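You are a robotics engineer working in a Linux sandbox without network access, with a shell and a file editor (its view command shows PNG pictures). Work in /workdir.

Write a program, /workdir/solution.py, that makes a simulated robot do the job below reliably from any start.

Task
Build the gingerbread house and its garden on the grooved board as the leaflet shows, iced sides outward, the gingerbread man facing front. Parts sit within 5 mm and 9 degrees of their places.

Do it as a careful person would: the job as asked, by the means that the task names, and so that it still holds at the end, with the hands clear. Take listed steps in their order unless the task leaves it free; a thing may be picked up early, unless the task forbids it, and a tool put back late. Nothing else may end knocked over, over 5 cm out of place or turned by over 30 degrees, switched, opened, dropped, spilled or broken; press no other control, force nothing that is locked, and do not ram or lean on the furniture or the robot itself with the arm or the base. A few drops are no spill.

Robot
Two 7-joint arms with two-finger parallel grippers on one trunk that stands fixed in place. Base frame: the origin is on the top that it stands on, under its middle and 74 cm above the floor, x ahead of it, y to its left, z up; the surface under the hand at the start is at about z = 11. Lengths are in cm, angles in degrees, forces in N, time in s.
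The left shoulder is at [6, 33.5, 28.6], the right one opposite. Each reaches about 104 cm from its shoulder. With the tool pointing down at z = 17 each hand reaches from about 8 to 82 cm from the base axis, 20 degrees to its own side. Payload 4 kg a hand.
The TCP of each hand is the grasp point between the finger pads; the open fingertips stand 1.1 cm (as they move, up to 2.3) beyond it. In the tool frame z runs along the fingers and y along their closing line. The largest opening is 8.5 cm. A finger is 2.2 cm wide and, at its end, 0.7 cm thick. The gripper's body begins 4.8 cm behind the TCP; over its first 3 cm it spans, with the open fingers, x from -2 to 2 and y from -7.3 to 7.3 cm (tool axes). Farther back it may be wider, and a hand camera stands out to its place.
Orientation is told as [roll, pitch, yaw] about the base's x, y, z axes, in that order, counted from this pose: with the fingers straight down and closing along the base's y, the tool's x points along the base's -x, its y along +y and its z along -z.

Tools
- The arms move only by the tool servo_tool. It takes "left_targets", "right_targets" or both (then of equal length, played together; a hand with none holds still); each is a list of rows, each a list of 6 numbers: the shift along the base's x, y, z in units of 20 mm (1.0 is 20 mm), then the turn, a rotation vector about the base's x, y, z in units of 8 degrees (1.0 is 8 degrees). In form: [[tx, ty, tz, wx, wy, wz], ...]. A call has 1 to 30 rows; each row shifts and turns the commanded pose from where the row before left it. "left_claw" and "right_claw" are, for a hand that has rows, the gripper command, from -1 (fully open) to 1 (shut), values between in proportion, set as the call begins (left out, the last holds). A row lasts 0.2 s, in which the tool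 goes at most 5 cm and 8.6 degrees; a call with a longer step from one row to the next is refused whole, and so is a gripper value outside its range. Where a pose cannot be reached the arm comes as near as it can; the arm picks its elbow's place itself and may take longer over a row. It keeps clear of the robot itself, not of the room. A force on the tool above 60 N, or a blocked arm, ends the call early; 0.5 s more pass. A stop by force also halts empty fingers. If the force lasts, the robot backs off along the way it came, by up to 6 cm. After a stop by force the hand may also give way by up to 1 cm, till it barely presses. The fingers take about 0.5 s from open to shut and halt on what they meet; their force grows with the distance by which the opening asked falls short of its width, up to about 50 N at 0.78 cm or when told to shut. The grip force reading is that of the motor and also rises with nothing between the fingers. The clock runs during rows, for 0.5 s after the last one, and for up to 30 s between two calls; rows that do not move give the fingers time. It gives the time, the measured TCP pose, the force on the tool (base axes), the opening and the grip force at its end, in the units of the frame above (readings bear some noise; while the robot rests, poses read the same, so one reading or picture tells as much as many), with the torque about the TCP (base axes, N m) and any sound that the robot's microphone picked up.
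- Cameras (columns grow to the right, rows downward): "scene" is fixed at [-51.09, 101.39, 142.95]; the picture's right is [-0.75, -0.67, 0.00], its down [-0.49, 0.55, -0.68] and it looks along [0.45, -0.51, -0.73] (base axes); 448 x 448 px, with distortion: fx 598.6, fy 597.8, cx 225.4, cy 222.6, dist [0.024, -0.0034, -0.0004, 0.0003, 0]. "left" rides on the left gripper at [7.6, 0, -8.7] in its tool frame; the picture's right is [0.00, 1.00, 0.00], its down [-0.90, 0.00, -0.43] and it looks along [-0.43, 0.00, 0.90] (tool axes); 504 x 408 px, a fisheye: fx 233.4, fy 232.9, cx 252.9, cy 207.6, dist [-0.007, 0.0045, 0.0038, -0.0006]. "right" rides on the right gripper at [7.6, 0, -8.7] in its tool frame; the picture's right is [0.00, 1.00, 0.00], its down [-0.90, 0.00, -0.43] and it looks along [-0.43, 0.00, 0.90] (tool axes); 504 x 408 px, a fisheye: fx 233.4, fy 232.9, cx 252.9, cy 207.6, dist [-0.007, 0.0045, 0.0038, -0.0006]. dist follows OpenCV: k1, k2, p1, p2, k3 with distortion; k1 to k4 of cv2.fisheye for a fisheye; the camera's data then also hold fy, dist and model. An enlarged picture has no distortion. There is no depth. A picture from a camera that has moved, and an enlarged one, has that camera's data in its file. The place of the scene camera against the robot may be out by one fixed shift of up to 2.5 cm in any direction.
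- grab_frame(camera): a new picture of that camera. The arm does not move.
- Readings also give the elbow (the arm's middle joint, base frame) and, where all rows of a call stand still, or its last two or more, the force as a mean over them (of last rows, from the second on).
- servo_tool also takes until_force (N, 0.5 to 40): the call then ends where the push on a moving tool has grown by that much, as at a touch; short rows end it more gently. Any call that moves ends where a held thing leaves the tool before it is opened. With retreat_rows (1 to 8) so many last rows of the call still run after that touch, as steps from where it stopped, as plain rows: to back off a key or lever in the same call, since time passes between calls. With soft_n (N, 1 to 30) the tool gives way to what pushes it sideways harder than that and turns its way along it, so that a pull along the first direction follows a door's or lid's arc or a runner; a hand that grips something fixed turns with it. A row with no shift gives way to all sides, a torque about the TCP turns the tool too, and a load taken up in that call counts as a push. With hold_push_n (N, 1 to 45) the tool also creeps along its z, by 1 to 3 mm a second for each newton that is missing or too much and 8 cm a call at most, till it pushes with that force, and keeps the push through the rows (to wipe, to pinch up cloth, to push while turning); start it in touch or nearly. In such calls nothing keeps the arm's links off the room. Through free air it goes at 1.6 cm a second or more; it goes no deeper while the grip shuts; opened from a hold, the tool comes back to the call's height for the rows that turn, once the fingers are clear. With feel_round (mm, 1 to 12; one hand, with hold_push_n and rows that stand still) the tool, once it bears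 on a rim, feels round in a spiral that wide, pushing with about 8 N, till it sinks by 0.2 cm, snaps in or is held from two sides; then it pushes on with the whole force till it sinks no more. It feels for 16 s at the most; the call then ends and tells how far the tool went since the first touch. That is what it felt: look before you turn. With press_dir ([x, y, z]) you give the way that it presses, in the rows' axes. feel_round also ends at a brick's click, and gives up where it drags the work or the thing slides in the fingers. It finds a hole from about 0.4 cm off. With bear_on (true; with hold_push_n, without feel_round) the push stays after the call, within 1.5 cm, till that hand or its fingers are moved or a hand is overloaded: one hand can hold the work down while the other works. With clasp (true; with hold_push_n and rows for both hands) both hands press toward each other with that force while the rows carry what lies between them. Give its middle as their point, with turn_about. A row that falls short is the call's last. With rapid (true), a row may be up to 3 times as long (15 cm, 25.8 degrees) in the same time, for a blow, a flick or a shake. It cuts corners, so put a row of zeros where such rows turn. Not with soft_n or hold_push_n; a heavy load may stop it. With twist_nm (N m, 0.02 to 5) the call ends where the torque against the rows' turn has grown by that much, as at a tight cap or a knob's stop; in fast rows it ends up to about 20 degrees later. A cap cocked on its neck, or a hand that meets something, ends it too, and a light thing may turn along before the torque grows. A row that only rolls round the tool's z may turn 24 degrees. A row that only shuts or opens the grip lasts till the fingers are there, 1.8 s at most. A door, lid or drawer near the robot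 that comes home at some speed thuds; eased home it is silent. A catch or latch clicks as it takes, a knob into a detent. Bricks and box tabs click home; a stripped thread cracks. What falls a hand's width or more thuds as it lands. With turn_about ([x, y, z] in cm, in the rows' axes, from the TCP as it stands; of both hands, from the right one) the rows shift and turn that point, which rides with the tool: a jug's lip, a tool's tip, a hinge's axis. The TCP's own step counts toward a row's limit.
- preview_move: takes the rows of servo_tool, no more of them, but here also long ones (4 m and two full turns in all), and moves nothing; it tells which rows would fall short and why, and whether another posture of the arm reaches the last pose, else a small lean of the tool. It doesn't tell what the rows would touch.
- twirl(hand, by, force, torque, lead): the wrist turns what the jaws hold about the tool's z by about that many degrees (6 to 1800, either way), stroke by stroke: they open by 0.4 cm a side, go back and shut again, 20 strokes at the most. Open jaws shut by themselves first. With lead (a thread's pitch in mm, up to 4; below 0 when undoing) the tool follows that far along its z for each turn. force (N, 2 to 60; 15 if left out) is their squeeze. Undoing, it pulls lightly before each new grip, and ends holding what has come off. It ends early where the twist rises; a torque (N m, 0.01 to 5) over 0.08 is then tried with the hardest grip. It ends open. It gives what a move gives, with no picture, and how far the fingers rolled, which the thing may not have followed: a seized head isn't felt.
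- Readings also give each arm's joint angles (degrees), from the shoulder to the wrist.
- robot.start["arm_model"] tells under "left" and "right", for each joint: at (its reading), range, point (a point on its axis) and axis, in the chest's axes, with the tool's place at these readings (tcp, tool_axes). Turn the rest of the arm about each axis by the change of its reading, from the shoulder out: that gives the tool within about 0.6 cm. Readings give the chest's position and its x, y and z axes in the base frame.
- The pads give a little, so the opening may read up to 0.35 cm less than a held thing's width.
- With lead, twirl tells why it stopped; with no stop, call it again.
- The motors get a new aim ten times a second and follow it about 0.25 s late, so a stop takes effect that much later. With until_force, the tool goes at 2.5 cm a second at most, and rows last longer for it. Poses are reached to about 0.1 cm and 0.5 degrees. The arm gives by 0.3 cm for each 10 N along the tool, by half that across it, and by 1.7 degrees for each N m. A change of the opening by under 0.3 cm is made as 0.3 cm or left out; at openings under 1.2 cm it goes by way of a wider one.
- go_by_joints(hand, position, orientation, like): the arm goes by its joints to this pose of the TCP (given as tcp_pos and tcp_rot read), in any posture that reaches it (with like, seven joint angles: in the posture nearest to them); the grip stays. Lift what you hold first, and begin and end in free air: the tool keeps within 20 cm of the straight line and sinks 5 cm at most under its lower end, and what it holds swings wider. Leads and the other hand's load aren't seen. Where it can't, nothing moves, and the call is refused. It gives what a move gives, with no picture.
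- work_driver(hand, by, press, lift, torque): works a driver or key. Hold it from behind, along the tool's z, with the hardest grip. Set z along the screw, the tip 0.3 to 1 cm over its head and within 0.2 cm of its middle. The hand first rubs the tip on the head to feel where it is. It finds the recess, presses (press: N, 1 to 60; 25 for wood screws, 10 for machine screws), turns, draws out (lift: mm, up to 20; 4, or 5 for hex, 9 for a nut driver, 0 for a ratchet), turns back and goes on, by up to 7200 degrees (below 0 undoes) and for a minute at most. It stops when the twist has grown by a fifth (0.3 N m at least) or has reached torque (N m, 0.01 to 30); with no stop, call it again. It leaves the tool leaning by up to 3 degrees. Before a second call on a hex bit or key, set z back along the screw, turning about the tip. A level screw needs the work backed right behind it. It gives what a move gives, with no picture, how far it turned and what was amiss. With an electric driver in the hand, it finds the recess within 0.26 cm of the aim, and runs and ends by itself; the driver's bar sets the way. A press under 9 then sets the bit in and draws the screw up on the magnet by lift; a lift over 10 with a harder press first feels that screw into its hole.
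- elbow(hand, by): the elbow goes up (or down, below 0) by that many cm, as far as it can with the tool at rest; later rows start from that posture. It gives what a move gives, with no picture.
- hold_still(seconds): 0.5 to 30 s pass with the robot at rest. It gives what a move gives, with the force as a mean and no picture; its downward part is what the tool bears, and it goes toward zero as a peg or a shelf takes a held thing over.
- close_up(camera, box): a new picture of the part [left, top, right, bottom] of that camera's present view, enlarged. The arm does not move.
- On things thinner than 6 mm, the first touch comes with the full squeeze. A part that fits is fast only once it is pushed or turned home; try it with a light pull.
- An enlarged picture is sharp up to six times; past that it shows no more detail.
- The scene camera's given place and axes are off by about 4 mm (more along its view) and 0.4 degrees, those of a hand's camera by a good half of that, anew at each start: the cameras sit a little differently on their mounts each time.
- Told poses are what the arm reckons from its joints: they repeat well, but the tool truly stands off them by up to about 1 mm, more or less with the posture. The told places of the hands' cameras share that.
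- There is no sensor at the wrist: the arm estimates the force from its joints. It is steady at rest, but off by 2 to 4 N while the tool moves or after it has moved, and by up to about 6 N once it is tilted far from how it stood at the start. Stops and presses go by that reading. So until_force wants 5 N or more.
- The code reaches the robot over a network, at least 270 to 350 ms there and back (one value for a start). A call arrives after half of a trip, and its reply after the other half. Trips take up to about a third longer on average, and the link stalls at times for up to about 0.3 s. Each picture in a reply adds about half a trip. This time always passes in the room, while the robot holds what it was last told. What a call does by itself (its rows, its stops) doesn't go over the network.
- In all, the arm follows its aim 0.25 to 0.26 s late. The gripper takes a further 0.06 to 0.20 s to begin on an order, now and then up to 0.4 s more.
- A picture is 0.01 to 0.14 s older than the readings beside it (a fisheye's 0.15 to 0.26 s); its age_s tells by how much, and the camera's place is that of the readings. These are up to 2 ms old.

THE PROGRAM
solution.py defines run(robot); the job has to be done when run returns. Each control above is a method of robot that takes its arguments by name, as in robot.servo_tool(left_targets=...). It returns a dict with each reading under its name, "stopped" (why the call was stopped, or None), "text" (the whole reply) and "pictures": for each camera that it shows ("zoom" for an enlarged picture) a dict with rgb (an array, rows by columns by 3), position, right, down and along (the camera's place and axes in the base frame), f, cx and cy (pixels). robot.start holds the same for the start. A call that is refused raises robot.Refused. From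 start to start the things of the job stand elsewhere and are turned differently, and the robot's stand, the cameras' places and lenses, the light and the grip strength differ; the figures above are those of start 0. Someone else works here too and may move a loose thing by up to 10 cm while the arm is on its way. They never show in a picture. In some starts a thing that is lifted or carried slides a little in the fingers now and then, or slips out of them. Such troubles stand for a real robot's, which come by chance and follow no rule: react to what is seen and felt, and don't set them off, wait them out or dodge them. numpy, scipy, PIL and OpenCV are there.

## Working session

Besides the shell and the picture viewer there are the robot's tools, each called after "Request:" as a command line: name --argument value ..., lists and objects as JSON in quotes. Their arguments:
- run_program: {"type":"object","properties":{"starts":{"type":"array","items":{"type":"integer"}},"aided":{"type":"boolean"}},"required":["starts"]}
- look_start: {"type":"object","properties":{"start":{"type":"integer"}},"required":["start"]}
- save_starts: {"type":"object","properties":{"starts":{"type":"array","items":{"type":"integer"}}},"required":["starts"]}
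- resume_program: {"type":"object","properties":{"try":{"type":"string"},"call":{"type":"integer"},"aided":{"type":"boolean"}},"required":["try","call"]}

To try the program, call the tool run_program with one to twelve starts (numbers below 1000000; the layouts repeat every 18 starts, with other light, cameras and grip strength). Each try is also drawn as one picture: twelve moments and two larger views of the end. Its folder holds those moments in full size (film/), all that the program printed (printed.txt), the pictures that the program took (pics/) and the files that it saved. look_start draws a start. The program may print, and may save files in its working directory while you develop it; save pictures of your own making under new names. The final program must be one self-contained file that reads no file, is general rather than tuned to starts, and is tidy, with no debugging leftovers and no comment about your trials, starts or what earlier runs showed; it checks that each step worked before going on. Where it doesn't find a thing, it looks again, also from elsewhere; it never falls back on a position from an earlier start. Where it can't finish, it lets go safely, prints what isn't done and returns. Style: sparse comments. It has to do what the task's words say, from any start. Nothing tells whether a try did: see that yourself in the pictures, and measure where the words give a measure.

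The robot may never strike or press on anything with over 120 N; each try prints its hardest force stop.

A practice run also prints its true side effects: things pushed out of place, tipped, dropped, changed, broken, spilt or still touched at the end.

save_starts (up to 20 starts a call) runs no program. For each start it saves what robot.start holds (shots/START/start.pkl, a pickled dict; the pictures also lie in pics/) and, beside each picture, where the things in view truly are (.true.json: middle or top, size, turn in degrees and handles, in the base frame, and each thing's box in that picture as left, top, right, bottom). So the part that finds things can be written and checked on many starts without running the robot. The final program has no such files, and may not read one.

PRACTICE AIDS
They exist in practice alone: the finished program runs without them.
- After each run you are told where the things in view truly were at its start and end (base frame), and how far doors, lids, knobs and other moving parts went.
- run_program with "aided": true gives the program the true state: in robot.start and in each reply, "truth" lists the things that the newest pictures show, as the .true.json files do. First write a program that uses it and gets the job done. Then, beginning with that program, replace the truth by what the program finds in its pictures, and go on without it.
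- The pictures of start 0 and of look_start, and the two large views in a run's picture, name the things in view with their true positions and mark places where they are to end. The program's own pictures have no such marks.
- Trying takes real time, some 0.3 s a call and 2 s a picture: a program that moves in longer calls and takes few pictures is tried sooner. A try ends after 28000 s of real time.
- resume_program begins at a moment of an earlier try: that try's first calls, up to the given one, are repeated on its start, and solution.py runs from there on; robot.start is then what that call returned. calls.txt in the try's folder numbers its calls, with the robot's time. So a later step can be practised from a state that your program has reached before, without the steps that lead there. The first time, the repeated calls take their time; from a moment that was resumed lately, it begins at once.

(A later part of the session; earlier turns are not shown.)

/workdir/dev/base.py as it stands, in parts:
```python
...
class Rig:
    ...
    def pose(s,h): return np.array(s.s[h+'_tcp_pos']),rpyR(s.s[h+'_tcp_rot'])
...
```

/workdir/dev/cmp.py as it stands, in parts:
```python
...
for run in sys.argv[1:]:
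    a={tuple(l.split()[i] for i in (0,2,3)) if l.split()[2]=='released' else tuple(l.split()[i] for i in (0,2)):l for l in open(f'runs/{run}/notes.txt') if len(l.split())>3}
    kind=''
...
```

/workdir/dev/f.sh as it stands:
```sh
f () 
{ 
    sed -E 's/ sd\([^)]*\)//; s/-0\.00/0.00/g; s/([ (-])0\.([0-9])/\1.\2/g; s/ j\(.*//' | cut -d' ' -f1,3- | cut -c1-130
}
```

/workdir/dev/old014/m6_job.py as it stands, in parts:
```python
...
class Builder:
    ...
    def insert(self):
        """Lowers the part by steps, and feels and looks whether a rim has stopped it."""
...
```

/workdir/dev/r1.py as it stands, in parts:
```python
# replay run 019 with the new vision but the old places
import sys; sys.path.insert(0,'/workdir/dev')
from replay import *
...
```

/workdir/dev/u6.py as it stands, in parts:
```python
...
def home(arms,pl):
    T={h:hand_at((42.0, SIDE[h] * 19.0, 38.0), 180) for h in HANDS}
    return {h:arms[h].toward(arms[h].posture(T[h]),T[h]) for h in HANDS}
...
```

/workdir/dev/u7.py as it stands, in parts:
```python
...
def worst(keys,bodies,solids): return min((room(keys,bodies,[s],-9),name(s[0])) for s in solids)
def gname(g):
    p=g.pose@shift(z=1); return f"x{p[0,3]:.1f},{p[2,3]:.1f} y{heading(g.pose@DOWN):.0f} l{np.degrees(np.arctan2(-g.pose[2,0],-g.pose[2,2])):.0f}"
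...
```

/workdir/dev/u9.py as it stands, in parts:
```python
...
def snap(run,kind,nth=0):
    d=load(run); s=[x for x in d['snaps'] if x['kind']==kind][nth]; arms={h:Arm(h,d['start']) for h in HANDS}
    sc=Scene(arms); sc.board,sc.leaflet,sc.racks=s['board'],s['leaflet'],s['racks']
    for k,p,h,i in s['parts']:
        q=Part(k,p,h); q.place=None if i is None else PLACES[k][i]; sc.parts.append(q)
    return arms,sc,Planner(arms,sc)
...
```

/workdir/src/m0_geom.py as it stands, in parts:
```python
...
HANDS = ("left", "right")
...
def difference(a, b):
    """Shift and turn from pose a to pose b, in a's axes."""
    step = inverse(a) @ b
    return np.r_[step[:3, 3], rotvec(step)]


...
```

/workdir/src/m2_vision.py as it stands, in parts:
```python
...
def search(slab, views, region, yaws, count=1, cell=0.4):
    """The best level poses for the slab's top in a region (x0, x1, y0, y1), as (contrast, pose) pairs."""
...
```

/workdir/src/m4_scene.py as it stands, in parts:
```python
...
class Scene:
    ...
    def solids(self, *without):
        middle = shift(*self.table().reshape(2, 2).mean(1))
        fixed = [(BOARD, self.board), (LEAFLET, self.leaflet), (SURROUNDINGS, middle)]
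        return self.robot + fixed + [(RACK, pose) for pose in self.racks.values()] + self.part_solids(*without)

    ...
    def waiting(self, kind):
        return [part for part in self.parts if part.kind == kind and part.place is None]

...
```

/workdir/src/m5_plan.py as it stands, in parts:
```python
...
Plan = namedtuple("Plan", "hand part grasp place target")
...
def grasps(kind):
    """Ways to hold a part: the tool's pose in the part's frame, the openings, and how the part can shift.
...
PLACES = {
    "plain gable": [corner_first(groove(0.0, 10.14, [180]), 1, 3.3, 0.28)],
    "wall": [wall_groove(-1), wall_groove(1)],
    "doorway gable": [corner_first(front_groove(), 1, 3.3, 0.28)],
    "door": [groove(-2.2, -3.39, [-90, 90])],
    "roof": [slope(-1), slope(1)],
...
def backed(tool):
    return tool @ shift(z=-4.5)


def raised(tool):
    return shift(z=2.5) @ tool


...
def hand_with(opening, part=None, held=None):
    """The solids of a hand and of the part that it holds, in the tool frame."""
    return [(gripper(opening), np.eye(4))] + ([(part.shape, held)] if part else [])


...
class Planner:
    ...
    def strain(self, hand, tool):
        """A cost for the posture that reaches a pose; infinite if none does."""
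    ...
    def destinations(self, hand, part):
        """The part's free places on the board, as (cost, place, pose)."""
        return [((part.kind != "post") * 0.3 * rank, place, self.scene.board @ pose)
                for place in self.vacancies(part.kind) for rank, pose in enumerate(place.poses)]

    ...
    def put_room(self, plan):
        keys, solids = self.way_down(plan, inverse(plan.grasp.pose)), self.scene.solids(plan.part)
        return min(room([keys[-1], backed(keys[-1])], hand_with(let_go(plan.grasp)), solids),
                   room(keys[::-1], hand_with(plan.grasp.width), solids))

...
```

```bash
cd /workdir; cat > dev/s2.py <<'E'
# compact insertion traces: s2.py kind runs...
import sys,re,glob
kind=sys.argv[1]
for run in sys.argv[2:]:
  for f in sorted(glob.glob(f'runs/{run}*/notes.txt')):
    on=False; out=''; last=''
    for l in open(f):
        w=l.split()
        if w[2]=='plan':
            on=w[4]==kind
            if on: out+=f"\n{f[5:-10]} {w[0]} {'R' if ' right ' in l else 'L'} {re.search(r'g\(\S+',l).group(0)} l{re.search(r'z\((\S+)',l).group(1)} u{re.search(r'to \((\S+)',l).group(1)}:"
        if not on: continue
        T=re.search(r' T [^(]*(\([^)]*\)) y(\S+) t(\d+)',l)
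        if w[2]=='hover': out+=f" H{T.group(1)+'t'+T.group(3) if T else ''}"
        if w[2]=='felt': out+=' '+w[5]+('!' if 'MISS' in l else '')
        if w[2]=='probe': out+=f" P{re.search(r'RISE (\S+)',l).group(1)}"+(f't{T.group(3)}' if T else '')
        if w[2]=='released' and w[3][:4]==kind[:4] and last!='released': out+=' R'+(f't{T.group(3)}' if T else '')
        if w[2] in('off','trouble') and 'no way' not in l: out+=' '+w[2].upper()
        last=w[2]
    print(re.sub(r'0\.(\d)',r'.\1',out.replace('-0.00','0').replace('020_start','').replace('10.','1O.')),end='')
print()
E
python3 dev/s2.py fence 020_
```

```text
18 331 L g(.4 l-.37 u-8.5: H(-.09 -.05 -.19)t4 .9 -.6 .7 TROUBLE H(-.03 -.05 -.02)t0 .8 -.6 -.4 .1 P-.26t2 Rt0 Rt0
18 374 R g(1.1 l.37 u8.5: H(.02 -.02 .13)t0 1.0 1.8 .7 1.4 P-.13t2 Rt0 Rt0
20 327 R g(-.3 l.26 u8.5: H(-.12 .00 -.07)t0 1.2 .7 .9 1.0 P-.18t2 Rt0 Rt0
20 355 L g(-.4 l.37 u-8.5: H(-.06 .01 .04)t0 .8 -.6 -.7 -1.1 P-.16t3 Rt0 Rt0
21 345 R g(-.3 l.26 u8.5: H(-.04 -.13 -.14)t0 -.2 .7 -.6 1.6 P-.13t4 Rt0 Rt0
21 373 L g(-.4 l.37 u-8.5: H(-.04 -.05 .02)t0 2.9! .1 .7 -.2 1.0 P-.09t4 Rt0 Rt0
22 400 R g(-.3 l.26 u8.5: H(-.11 .00 -.03)t1 1.4 1.0 -.2 1.8 P-.14t1 Rt1 Rt1
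22 428 L g(-.5 l.50 u-8.5: H(.01 .08 -.02)t0 .3 1.9 -1.1 .3 P.05t3 Rt0 Rt0
23 340 R g(-.3 l.26 u8.5: H(-.10 -.03 -.02)t0 -1.4 .1 -2.3 .1 P-.12t4 Rt0 Rt0
23 368 L g(-.4 l.37 u-8.5: H(-.13 -.08 .07)t0 2.3 .4 .3 -1.4 .3 P-.06t4 Rt0 Rt0
24 348 R g(.3 l-.26 u8.5: H(-.10 -.03 -.09)t0 1.9 1.8 .3 1.0 P-.14t5 Rt0 Rt0
24 378 L g(1.1 l.37 u-8.5: TROUBLE H(.11 .03 .14)t0 .2 2.0 -.3 2.0 P-.19t3 Rt0 Rt0
25 382 R g(3.0 l-.37 u-8.5: H(-.06 -.08 .03)t0 1.2 .6 -.5 -.6 P.34t8 Rt11 Rt11 OFF
25 419 R g(.0 l0 u25.5: 1.0 -.9 -.5
25 434 L g(-.1 l.14 u8.5: H(.08 .01 -.19)t0 1.9 1.6 -.3 1.2 P-.12t3 Rt0 Rt0
26 411 R g(-.3 l.26 u8.5: H(-.04 -.08 -.03)t0 .3 .2 .2 .3 P-.08t3 Rt0 Rt0
26 439 L g(-.4 l.37 u-8.5: H(-.10 -.02 -.01)t0 .2 .4 .3 .1 P-.12t1 Rt0 Rt0
27 330 R g(-.3 l.26 u8.5: H(0 -.05 .06)t0 .9 3.6! -.2 -.9 .0 .0 P-.12t3 Rt0 Rt0
27 362 L g(-.4 l.37 u-8.5: H(-.05 -.09 -.07)t0 3.0! -.1 2.9! -.3 .6 .1 4.6! 3.4! TROUBLE H(-.04 -.06 .10)t0 .3 1.3 .3 .0 P.02t3 Rt0 Rt0
31 341 L g(.5 l-.50 u-8.5: H(.02 -.07 .05)t0 1.3 1.7 .6 .6 P-.18t2 Rt0 Rt0
31 371 L g(-.1 l.14 u8.5: H(.07 -.07 .04)t0 .7 -.3 -.1 .8 P-.01t2 Rt0 Rt0
32 364 R g(3.0 l-.37 u-8.5: H(-.11 -.07 .08)t0 1.6 1.6 2.7! .6 .2 3.4! 2.0 .1 4.2! 1.5 .7 1.8 4.3! TROUBLE H(-.08 -.16 .05)t0 .8 1.0 .6 .7 P-.22t5 Rt0 Rt0
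32 432 R g(.0 l0 u26.7: .4 .5 .3
32 447 L g(-.1 l.14 u8.5: H(.10 -.09 -.08)t0 .4 -.3 -.3 -.4 P-.17t3 Rt0 Rt0
34 322 L g(.4 l-.37 u-8.5: H(.04 .05 -.05)t0 .0 .0 .2 .8 P.03t1 Rt0 Rt0
34 350 R g(.3 l-.26 u8.5: H(.09 .01 .06)t0 -1.3 -.1 -.9 -.7 P-.07t0 Rt0 Rt0
```

```bash
cd /workdir; source dev/f.sh; awk '$1>=396 && $1<=419' runs/020_start25/notes.txt | grep -v register | f | cut -c1-120; cat > /tmp/q.py <<'E'
import sys; sys.path.insert(0,'/workdir/dev')
from u9 import *
arms,sc,pl=snap('020_start25','fence',1); q=home(arms,pl)
part=[p for p in sc.waiting('fence') if p.home=='board'][0]; print(difference(sc.board@PLACES['fence'][0].poses[0],part.pose), part.pose[:3,3])
for hand in HANDS:
    rows=[]
    for g in grasps('fence'):
        tool=part.pose@g.pose
        if pl.strain(hand,tool)==np.inf: continue
        pr=min(worst([tool,backed(tool)],hand_with(g.wide),sc.solids(part)),worst([tool,raised(tool)],hand_with(g.width),sc.solids(part)))
        if pr[0]>-.1: 
            puts=[(round(pl.put_room(Plan(hand,part,g,*e[1:])),2),int(e[1] is PLACES['fence'][0])) for e in pl.destinations(hand,part) if pl.strain(hand,e[2]@g.pose)<np.inf]
            rows.append(f"[{gname(g)} {pr[0]:.2f}{pr[1][:3]} {[float(p[0]) for p in puts if p[1]]}]")
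    print(hand,' '.join(rows))
E
python3 /tmp/q.py
```

```text
399 hover 36/48 (.05 .13 .04)(-.0 .0 .0) T biscuit f(-.06 -.08 .03) y-0 t0 g0.67/4.5 L42
400 steer (-.02 .02 .00)(.0 -.2 .0) F(-.7 .1 1.0) 
401 steer (-.01 .05 .00)(.0 -.1 .0) F(-.7 .0 2.2) 
401 felt (.0, .0) 1.2
402 steer (.13 .01 .01)(.0 -.4 .0) F(-1.4 2.9 1.6) 
402 felt (.0, .0) .6
403 steer (-.09 -.01 -.02)(.1 -.2 -.0) F(-.2 -1.3 .5) 
403 felt (.0, .0) -.5
404 steer (-.08 -.01 .06)(.1 .2 .1) F(-1.2 -.4 .4) 
404 felt (.0, .0) -.6
406 probe 24/35 (-.21 .02 .35)(-.0 4.2 -.0) T biscuit f(-.09 -.05 .06) y-0 t8 g0.67/5.4 RISE .34 dF -.6
407 steer (-.04 .03 .05)(.1 .2 .0) F(-.3 .4 1.9) 
408 steer (-.13 .04 .13)(.0 .0 .1) F(-.1 .0 3.0) 
412 released fence 54/63 (-.56 .06 .68)(.2 9.5 -1.4) T biscuit f(.00 -.03 -.05) y1 t11
416 released fence 89/92 (-.55 .03 .61)(.2 9.4 -.5) T biscuit f(.02 -.06 .02) y0 t11
416 off fence
419 plan == fence right g(.0 .5 3.6) z(.00 -.60 -.80) at (13 -35) to (25.5 6.5)
[ 0.545 -0.028  0.612 -0.255  0.005  3.122] [10.256  1.575  1.212]
left [x0.0,2.8 y90 l15 0.62BOA [-2.91, 0.68]] [x0.0,2.8 y90 l30 0.04roo [-3.69, -0.28]] [x0.0,2.8 y-90 l-15 0.62BOA [-2.91, 0.54]]
right [x1.4,3.4 y180 l15 0.06MAS [-0.56]] [x1.4,3.4 y180 l22 0.20upp [-0.06]] [x2.6,3.4 y180 l0 0.15upp [-1.96, -0.48]] [x2.6,3.4 y180 l8 0.20upp [0.07]] [x2.6,3.4 y180 l15 0.29upp [-0.03]] [x0.0,2.8 y90 l0 0.19MAS [-1.84, -0.22]] [x0.0,2.8 y90 l15 0.62BOA [-2.91, 0.68]] [x0.0,2.8 y90 l30 0.04roo [-3.69, -0.28]] [x0.0,2.8 y-90 l-30 0.20upp [-3.69, 0.09]] [x0.0,2.8 y-90 l-15 0.62BOA [-2.91, 0.54]]
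```

```bash
cd /workdir; source dev/f.sh; awk '$1>=196 && $1<=228' runs/020_start26/notes.txt | grep -v register | f | cut -c1-120; echo; awk '$1>=143 && $1<=156' runs/020_start24/notes.txt | grep -v register | f | cut -c1-120; echo;  awk '$1>=186 && $1<=197' runs/020_start23/notes.txt | grep -v register | f | cut -c1-120; echo; awk '$1>=165 && $1<=181' runs/020_start22/notes.txt | grep -v register | f | cut -c1-120
```

```text
197 hover 193/266 (.16 .02 .13)(-.1 -3.0 -.2) T roof pane(.05 -.08 .21) y179 t37 g2.09/3.7 L195
198 steer (-.12 -.05 .23)(-.1 .2 -.3) F(.5 -3.1 3.7) 
202 released roof 192/211 (-.51 -.06 .45)(4.4 -.8 4.8) T roof pane(-.04 -.21 .12) y-179 t40
205 released roof 242/300 (-.56 .07 .33)(4.4 .0 5.3) T roof pane(-.14 -.08 .19) y180 t40
205 off roof
205 plan == roof left g(-.0 -.0 3.3) z(.00 .00 -1.00) at (38 12) to (-3.5 4.5)
207 sighted 45/57
207 again (.04 .25 -.11)(-.5 .1 .3) T roof pane(-.18 .20 .27) y179 t40
209 sighted 68/73
209 near (-.05 -.06 -.01)(.2 -.7 -.3) T roof pane(-.23 .12 .25) y-180 t40
211 grip 2.11 4.3N F(-2.3 -3.0 -1.5) 
215 inspect 222/285 (.21 -.20 .22)(-.4 .8 .7) T roof pane(.20 -.11 .19) y-180 t1 g2.11/3.5
218 hover 199/256 (.01 .07 .03)(1.5 -1.2 .3) T roof pane(.04 -.12 .26) y-178 t39 g2.09/3.6 L203
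219 steer (-.20 -.10 .29)(-.1 .0 -.0) F(-.6 -1.6 5.1) 
223 released roof 209/239 (-.61 -.03 .34)(3.5 -.6 6.0) T roof pane(.02 -.07 .14) y-180 t40
226 released roof 238/297 (-.64 .01 .23)(3.5 .1 6.0) T roof pane(-.06 -.03 .21) y180 t40
226 off roof
226 plan == roof left g(-.0 -.0 3.3) z(.00 .00 -1.00) at (38 12) to (-3.5 4.5)
228 sighted 62/73
228 again (.01 .19 -.12)(-.0 .2 .2) T roof pane(-.14 .17 .29) y180 t40

144 released door 31/31 (-.07 .04 .02)(-1.5 .0 -.3) T biscuit d(-.07 -.10 .03) y0 t0
144 plan == roof right g(-.0 -.4 3.4) z(.00 .21 -.98) at (27 -48) to (3.5 4.5)
147 again (.09 .03 .00)(.0 .0 .2)
149 sighted 1/141
149 trouble it is gone
149 plan == roof left g(.9 .2 3.4) z(-.44 -.12 -.89) at (11 47) to (-3.5 4.5)
151 again (-.05 -.11 .00)(.0 .0 -.2) T roof pane(-.29 -.03 .15) y-180 t0
153 near (-.08 -.06 .00)(.0 .0 -.0) T roof pane(-.39 -.04 .15) y-180 t0
155 grip 2.08 4.0N F(.9 1.9 1.3) 

186 released roof 176/192 (.14 -.20 -.06)(-.1 .6 .1)
186 plan == chimney right g(-.0 .0 5.1) z(.00 .00 -1.00) at (50 -30) to (-.0 7.5)
188 again (-.21 -.12 .00)(.0 .0 -.2)
190 sighted 0/49
190 trouble it is gone
193 look_for chimney 1
196 look_for chimney 0
196 plan == chimney right g(-.0 .0 5.1) z(.00 .00 -1.00) at (53 -25) to (-.0 7.5)

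165 released roof 228/291 (-.51 .11 .39)(5.0 .2 4.9) T roof pane(-.18 .07 .18) y180 t40
165 off roof
165 plan == roof right g(-.0 -.4 3.4) z(.00 .21 -.98) at (35 -39) to (3.5 4.5)
167 again (.20 .06 .00)(.0 .0 -.1)
169 near (-.03 .04 .00)(.0 .0 -.0)
171 grip 2.08 3.8N F(.2 -1.3 .2) 
176 inspect 177/280 (-.05 -.32 -.19)(2.6 .0 .1) g2.08/4.2
179 hover 44/167 (.04 .03 .00)(-.2 -.0 .0) g2.08/4.0 L149
180 trouble it has shifted in the fingers
```

```bash
cd /workdir; wc -l src/*; cat src/m0_geom.py src/m1_shapes.py
```

```text
  120 src/m0_geom.py
  228 src/m1_shapes.py
  205 src/m2_vision.py
  183 src/m3_arm.py
  124 src/m4_scene.py
  406 src/m5_plan.py
  431 src/m6_job.py
 1697 total
"""Builds the gingerbread house and its garden. Lengths are in cm, poses are 4x4 matrices."""
import itertools
from collections import Counter, namedtuple
from contextlib import suppress
from functools import cache, cached_property

import cv2
import numpy as np
from scipy.optimize import least_squares
from scipy.spatial.transform import Rotation

HANDS = ("left", "right")
OTHER = {"left": "right", "right": "left"}
SIDE = {"left": 1.0, "right": -1.0}


class Trouble(Exception):
    """A step did not work."""


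# ---------------------------------------------------------------- geometry

def rodrigues(vector):
    return cv2.Rodrigues(np.asarray(vector, float))[0]


def rotvec(matrix):
    sine = np.array([matrix[2, 1] - matrix[1, 2], matrix[0, 2] - matrix[2, 0], matrix[1, 0] - matrix[0, 1]]) / 2
    size, cosine = np.linalg.norm(sine), (np.trace(matrix[:3, :3]) - 1) / 2
    if cosine < -0.99:
        return Rotation.from_matrix(matrix[:3, :3]).as_rotvec()
    return sine * np.arctan2(size, cosine) / max(size, 1e-15)


def frame(rotation, position):
    pose = np.eye(4)
    pose[:3, :3], pose[:3, 3] = rotation, position
    return pose


def shift(x=0.0, y=0.0, z=0.0):
    return frame(np.eye(3), (x, y, z))


def turn(axis, degrees):
    return frame(rodrigues(np.eye(3)["xyz".index(axis)] * np.radians(degrees)), 0.0)


def nudge(six):
    return frame(rodrigues(six[3:]), six[:3])


def inverse(pose):
    return frame(pose[:3, :3].T, -pose[:3, :3].T @ pose[:3, 3])


def carry(pose, points):
    return np.asarray(points, float) @ pose[:3, :3].T + pose[:3, 3]


def difference(a, b):
    """Shift and turn from pose a to pose b, in a's axes."""
    step = inverse(a) @ b
    return np.r_[step[:3, 3], rotvec(step)]


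def stride(a, b):
    """Shift and turn from pose a to pose b, in the base's axes."""
    return np.r_[b[:3, 3] - a[:3, 3], rotvec(b[:3, :3] @ a[:3, :3].T)]


def close(a, b, distance, degrees=2.0):
    step = stride(a, b)
    return np.linalg.norm(step[:3]) < distance and np.degrees(np.linalg.norm(step[3:])) < degrees


def blend(a, b, fraction):
    step = stride(a, b) * fraction
    return frame(rodrigues(step[3:]) @ a[:3, :3], a[:3, 3] + step[:3])


def lifted(pose, z):
    return shift(z=max(0.0, z - pose[2, 3])) @ pose


def unit(vectors):
    return vectors / (np.linalg.norm(vectors, axis=-1, keepdims=True) + 1e-12)


def heading(pose):
    return np.degrees(np.arctan2(pose[1, 0], pose[0, 0]))


def level(pose, z=0.0):
    return shift(pose[0, 3], pose[1, 3], z) @ turn("z", heading(pose))


def wrap(degrees):
    return (degrees + 180.0) % 360.0 - 180.0


def rectangle(x0, x1, y0, y1):
    return [(x0, y0), (x1, y0), (x1, y1), (x0, y1)]


def circle(radius, x=0.0, y=0.0, corners=20):
    angles = np.arange(corners) * 2 * np.pi / corners
    return np.c_[x + radius * np.cos(angles), y + radius * np.sin(angles)]


def mirrored(half):
    return list(half) + [(-x, y) for x, y in reversed(half) if x]


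def spread(a, b, spacing, inset=0.0):
    length = np.linalg.norm(b - a)
    inset = min(inset, 0.45 * length)
    count = max(1, round((length - 2 * inset) / spacing))
    along = inset + (np.arange(count) + 0.5) / count * (length - 2 * inset)
    return a + along[:, None] * (b - a) / length


# ---------------------------------------------------------------- shapes

FLAT, UPRIGHT, SIDEWAYS = np.eye(4), turn("x", 90), turn("z", 90) @ turn("x", 90)


def prism(ring, low, high, place):
    """The two ends, the side normals and the axis of a prism."""
    ring = np.array(ring, float)
    if cv2.contourArea(np.float32(ring), True) < 0:
        ring = ring[::-1]
    lower, upper = (carry(place, np.c_[ring, np.full(len(ring), z)]) for z in (low, high))
    return lower, upper, unit(np.cross(np.roll(lower, -1, 0) - lower, place[:3, 2])), place[:3, 2]


def edges(prisms):
    for lower, upper, sides, axis in prisms:
        for i in range(len(lower)):
            yield lower[i - 1], lower[i], sides[i - 1], -axis
            yield upper[i - 1], upper[i], sides[i - 1], axis
            if np.cross(sides[i - 1], sides[i]) @ axis > 0:
                yield lower[i], upper[i], sides[i - 1], sides[i]


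def faces(prisms):
    """Polygons that cover the prisms, with sides short enough to bend in a fisheye."""
    for lower, upper, _, _ in prisms:
        for ring in (lower, upper, *np.stack([lower, np.roll(lower, -1, 0), np.roll(upper, -1, 0), upper], 1)):
            yield np.concatenate([np.linspace(a, b, 1 + int(np.linalg.norm(b - a) / 2.5), endpoint=False)
                                  for a, b in zip(ring, np.roll(ring, -1, 0))])


class Shape:
    """A solid made of prisms, each given as (ring, low, high, placement). The first one has the colour."""

    def __init__(self, parts, colour=None):
        self.parts, self.colour = parts, colour
        self.prisms = [prism(*part) for part in parts]
        self.corners = np.concatenate([np.r_[lower, upper] for lower, upper, _, _ in self.prisms])
        self.middle = (self.corners.min(0) + self.corners.max(0)) / 2
        self.radius = np.linalg.norm(self.corners - self.middle, axis=1).max()
        self.marks = self.corners

    def miss(self, a, b):
        """How far the solid's points are apart at most between two poses."""
        return np.linalg.norm(carry(a, self.marks) - carry(b, self.marks), axis=1).max()

    @cached_property
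    def faces(self):
        return list(faces(self.prisms))

    @property
    def cover(self):
        """The faces that can hide its own outline."""
        return self.faces

    @cached_property
    def cloud(self):
        points = np.concatenate([self.corners] + [spread(a, b, 0.7) for a, b, _, _ in edges(self.prisms)])
        return points[np.unique(np.round(points / 0.25), axis=0, return_index=True)[1]]

    @cached_property
    def planes(self):
        hulls = [prism(cv2.convexHull(np.float32(ring))[:, 0], *rest) for ring, *rest in self.parts]
        normals = [np.r_[sides, [-axis, axis]] for _, _, sides, axis in hulls]
        anchors = np.concatenate([np.r_[lower, lower[:1], upper[:1]] for lower, upper, _, _ in hulls])
        starts = np.cumsum([0] + [len(n) for n in normals[:-1]])
        normals = np.concatenate(normals)
        return normals.T, (normals * anchors).sum(1), starts

    def gap(self, points):
        """A lower bound of the points' distance from the convex hulls of the prisms."""
        normals, offsets, starts = self.planes
        near = points[((points > self.corners.min(0) - 2) & (points < self.corners.max(0) + 2)).all(1)]
        return np.maximum.reduceat(near @ normals - offsets, starts, axis=1).min(initial=2.0)

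    @cached_property
    def samples(self):
        return np.array([np.r_[p, unit(b - a), first, second] for a, b, first, second in edges(self.prisms[:1])
                         for p in spread(a, b, 0.25, 0.15)])

    def outline(self, eye):
        """Points, directions and outward normals of the edges that are in silhouette from eye."""
        points, along, first, second = np.split(self.samples, 4, axis=1)
        sight = eye - points
        keep = ((first * sight).sum(1) > 0) != ((second * sight).sum(1) > 0)
        return points[keep], along[keep], (first + second)[keep]


class Slab(Shape):
    """A flat block, known by the rims of its top and of the holes in it."""
    cover = ()

    def __init__(self, ring, height, colour, holes=(), islands=()):
        super().__init__([(ring, 0.0, height, FLAT)], colour)
        rims = []
        for rings, sign, spacing in (([ring], 1, 0.4), (islands, 1, 0.35), (holes, -1, 0.3)):
            for _, top, sides, _ in (prism(each, 0.0, height, FLAT) for each in rings):
                for a, b, side in zip(top, np.roll(top, -1, 0), sides):
                    rims += [np.r_[p, unit(b - a), sign * side] for p in spread(a, b, spacing, 0.2)]
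        self.rims = np.array(rims)

    def outline(self, eye):
        return np.split(self.rims, 3, axis=1)


class Post(Shape):
    """A stick with red bands and a red head, which is given as (radius, height) pairs."""

    def __init__(self, stem, bands, head):
        widest = max(head)[0]
        super().__init__([(circle(0.9 * widest, corners=10), head[1][1], head[-2][1], FLAT),
                          (circle(stem, corners=8), 0.0, head[-1][1], FLAT)], "red")
        self.stem, self.bands, self.marks = stem, bands, np.outer([0.0, head[-1][1]], [0.0, 0.0, 1.0])
        self.head = np.concatenate([np.c_[circle(r, corners=36), np.full(36, z)] for r, z in head])

    @cached_property
    def cover(self):
        return list(faces(self.prisms[:1]))

    def outline(self, eye):
        up, sight = np.array([0.0, 0.0, 1.0]), unit(eye - self.head.mean(0))
        side = unit(np.cross(up, sight))
        near = np.cross(side, up)
        rows = [np.r_[self.head[np.argmax(self.head @ outward)], np.cross(outward, sight), outward]
                for outward in circle(1.0) @ [side, np.cross(sight, side)]]
        for (low, high), sign in itertools.product(self.bands, (-1, 1)):
            rows += [np.r_[sign * self.stem * side + z * up, up, sign * side] for z in np.linspace(low, high, 5)[1:4]]
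            rows.append(np.r_[self.stem * near + (high if sign > 0 else low) * up, side, sign * up])
        return np.split(np.array(rows), 3, axis=1)


THICK, GROOVE, TOP, SEAT = 0.7, 0.76, 1.8, 0.6
WIDEST, TIP = 8.5, 2.35


def plate(half_outline):
    """x runs along a plate and z up from its foot; its iced side looks toward -y."""
    return Shape([(mirrored(half_outline), -THICK / 2, THICK / 2, UPRIGHT)], "biscuit")


def slot(x, y, length, width=GROOVE):
    return rectangle(x - length / 2, x + length / 2, y - width / 2, y + width / 2)


def box(x0, x1, y0, y1, z0, z1):
    return rectangle(x0, x1, y0, y1), z0, z1, FLAT


def rod(radius, low, high):
    return circle(radius, corners=12), low, high, FLAT


BOARD = Slab(
    slot(0, 0, 29, 25), TOP, "white",
    holes=[slot(0, 4.5, 11.06, 12.04), slot(-2.2, -3.39, GROOVE, 2.86), slot(4.2, -6.0, 3.46)]
    + [ring for s in (-1, 1)
       for ring in (slot(s * 10.6, -4.8, 3.06), slot(s * 8.5, -10.8, 7.26), circle(0.5, s * 2.7, -10.8, 10))],
    islands=[slot(0, 4.5, 9.54, 10.52)])
RACK = Shape([box(-9.95, 9.95, -17.45, 2.45, 0.0, 1.6)], "biscuit")
LEAFLET = Shape([([(0.0, 0.0), (18.5, 0.0), (18.5, 26.8), (17.6, 26.8)], -21.2, 21.2, SIDEWAYS)])
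MAST = Shape([rod(5.1, 0.0, 6.0), box(-10.0, 7.5, -3.2, 3.2, 6.0, 13.0), rod(2.5, 13.0, 60.0)])
COLUMN = Shape([rod(5.5, 0.0, 6.0), rod(5.25, 6.0, 19.0), rod(5.7, 19.0, 22.5), rod(7.2, 22.5, 34.0)])
SURROUNDINGS = Shape([box(-40.0, 40.0, -72.0, -62.0, 0.0, 70.0)])
UPPER_ARM = Shape([rod(5.5, 0.0, 42.0)])

TIERS = [(3.1, 0.0), (1.68, 2.37), (2.49, 2.37), (1.27, 4.57), (1.9, 4.57)]
EAVES = [(5.5, 0.0), (5.5, 5.07), (7.03, 6.05), (7.75, 6.93), (7.32, 7.35), (6.85, 6.82), (0.0, 12.55)]
SHAPES = {
    "wall": plate([(5.25, 0.0), (5.25, 7.42)]),
    "plain gable": plate(EAVES),
    "doorway gable": plate([(0.0, 5.48), (0.68, 5.48), (1.38, 4.74), (1.38, 0.0)] + EAVES),
    "door": plate([(1.4, 0.0), (1.4, 4.45), (0.7, 5.3)]),
    "lower tree": plate([(1.5, 0.0), (1.5, 1.3)] + [(x, z + 1.3) for x, z in TIERS]
                        + [(0.75, 7.8), (0.39, 7.6), (0.39, 4.87)]),
    "upper tree": plate([(0.39, 3.53), (0.39, 0.33), (0.62, 0.0)] + TIERS + [(0.0, 8.05)]),
    "fence": plate([(3.6, 0.0), (3.6, 3.3), (2.88, 4.2), (2.16, 3.3), (1.44, 4.2), (0.72, 3.3), (0.0, 4.2)]),
    "man": plate([(1.7, 0.0), (1.7, 1.25), (1.05, 3.8), (2.0, 3.9), (2.3, 4.4), (2.0, 4.9), (0.6, 5.2),
                  (1.0, 5.7), (1.0, 6.45), (0.5, 7.0)]),
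    "roof": Shape([box(-4.35, 4.35, -7.5, 7.5, 0.0, THICK), rod(1.05, THICK, 2.3)], "biscuit"),
    "chimney": Shape([(mirrored([(0.0, 1.4), (1.7, 0.0), (1.9, 0.0), (1.9, 4.05)]), -1.3, 1.3, UPRIGHT),
                      box(-2.0, 2.0, -1.4, 1.4, 4.05, 4.5)], "biscuit"),
    "post": Post(0.45, [(1.4, 1.8), (2.2, 2.6), (3.0, 3.4)],
                 [(0.5, 4.0), (0.75, 4.4), (0.84, 4.8), (0.84, 5.4), (0.75, 5.8), (0.55, 6.15), (0.25, 6.3)]),
}
TOPS = {
    "rack": Slab(slot(0, -7.5, 19.9, 19.9), 1.6, "biscuit"),
    "leaflet": Slab(slot(0, 8.5, 42.0, 17.0), 0.2, "red"),
    "roof": Slab(slot(0, 0, 8.7, 15.0), THICK, "biscuit"),
    "chimney": Slab(slot(0, 0, 4.0, 2.8), 4.5, "white"),
    "post": Slab(circle(0.85, corners=12), 5.2, "red"),
}


def drawn_back(opening):
    """How far the fingertips are drawn back from where they are when shut."""
    return 1.2 * (opening / WIDEST) ** 2.7


@cache
def gripper(opening, whole=True):
    """The hand in the tool frame; without whole, only what its own camera sees of it."""
    half, back = opening / 2, drawn_back(opening)
    parts = [(mirrored([(1.6, -5.0), (4.3, -8.3), (4.3, -10.0)]), -1.85, 1.85, SIDEWAYS)]
    for side in (-1, 1):
        knuckle = [(half + 0.2, 1.45), (half + 1.5, 1.45), (half + 3.3, 2.1), (half + 3.7, 2.7), (half + 0.2, 3.3)]
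        links = [(half + 3.7, 2.7 + back), (6.5 + 0.25 * half, 6.4 + 0.65 * half),
                 (6.2 + 0.2 * half, 7.3 + 0.6 * half), (3.0, 6.0 + 0.6 * half), (half + 0.2, 3.3 + back)]
        for ring, lift, width in ((rectangle(half, half + 0.7, -TIP, 1.5), back, 1.1),
                                  (rectangle(half, half + 1.4, -1.7, 2.0), back, 0.8),
                                  (knuckle, back, 1.45), (links, 0.0, 1.85)):
            parts.append(([(side * y, -h - lift) for y, h in ring], -width, width, SIDEWAYS))
    if whole:
        parts += [rod(4.1, -31.0, -10.0), box(3.5, 9.9, -1.5, 1.5, -12.5, -8.4),
                  box(-5.7, -3.0, -1.6, 1.6, -12.5, -8.3), box(3.0, 8.2, -4.6, 4.6, -18.0, -13.2)]
    return Shape(parts)


def clearance(shape, pose, others):
    """The least gap between a shape and others, which are (shape, pose) pairs; 2 cm counts as free."""
    least, middle = 2.0, carry(pose, shape.middle)
    for other, place in others:
        if np.linalg.norm(carry(place, other.middle) - middle) < shape.radius + other.radius + least:
            relative = inverse(pose) @ place
            least = min(least, shape.gap(carry(relative, other.cloud)),
                        other.gap(carry(inverse(relative), shape.cloud)))
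    return least
```

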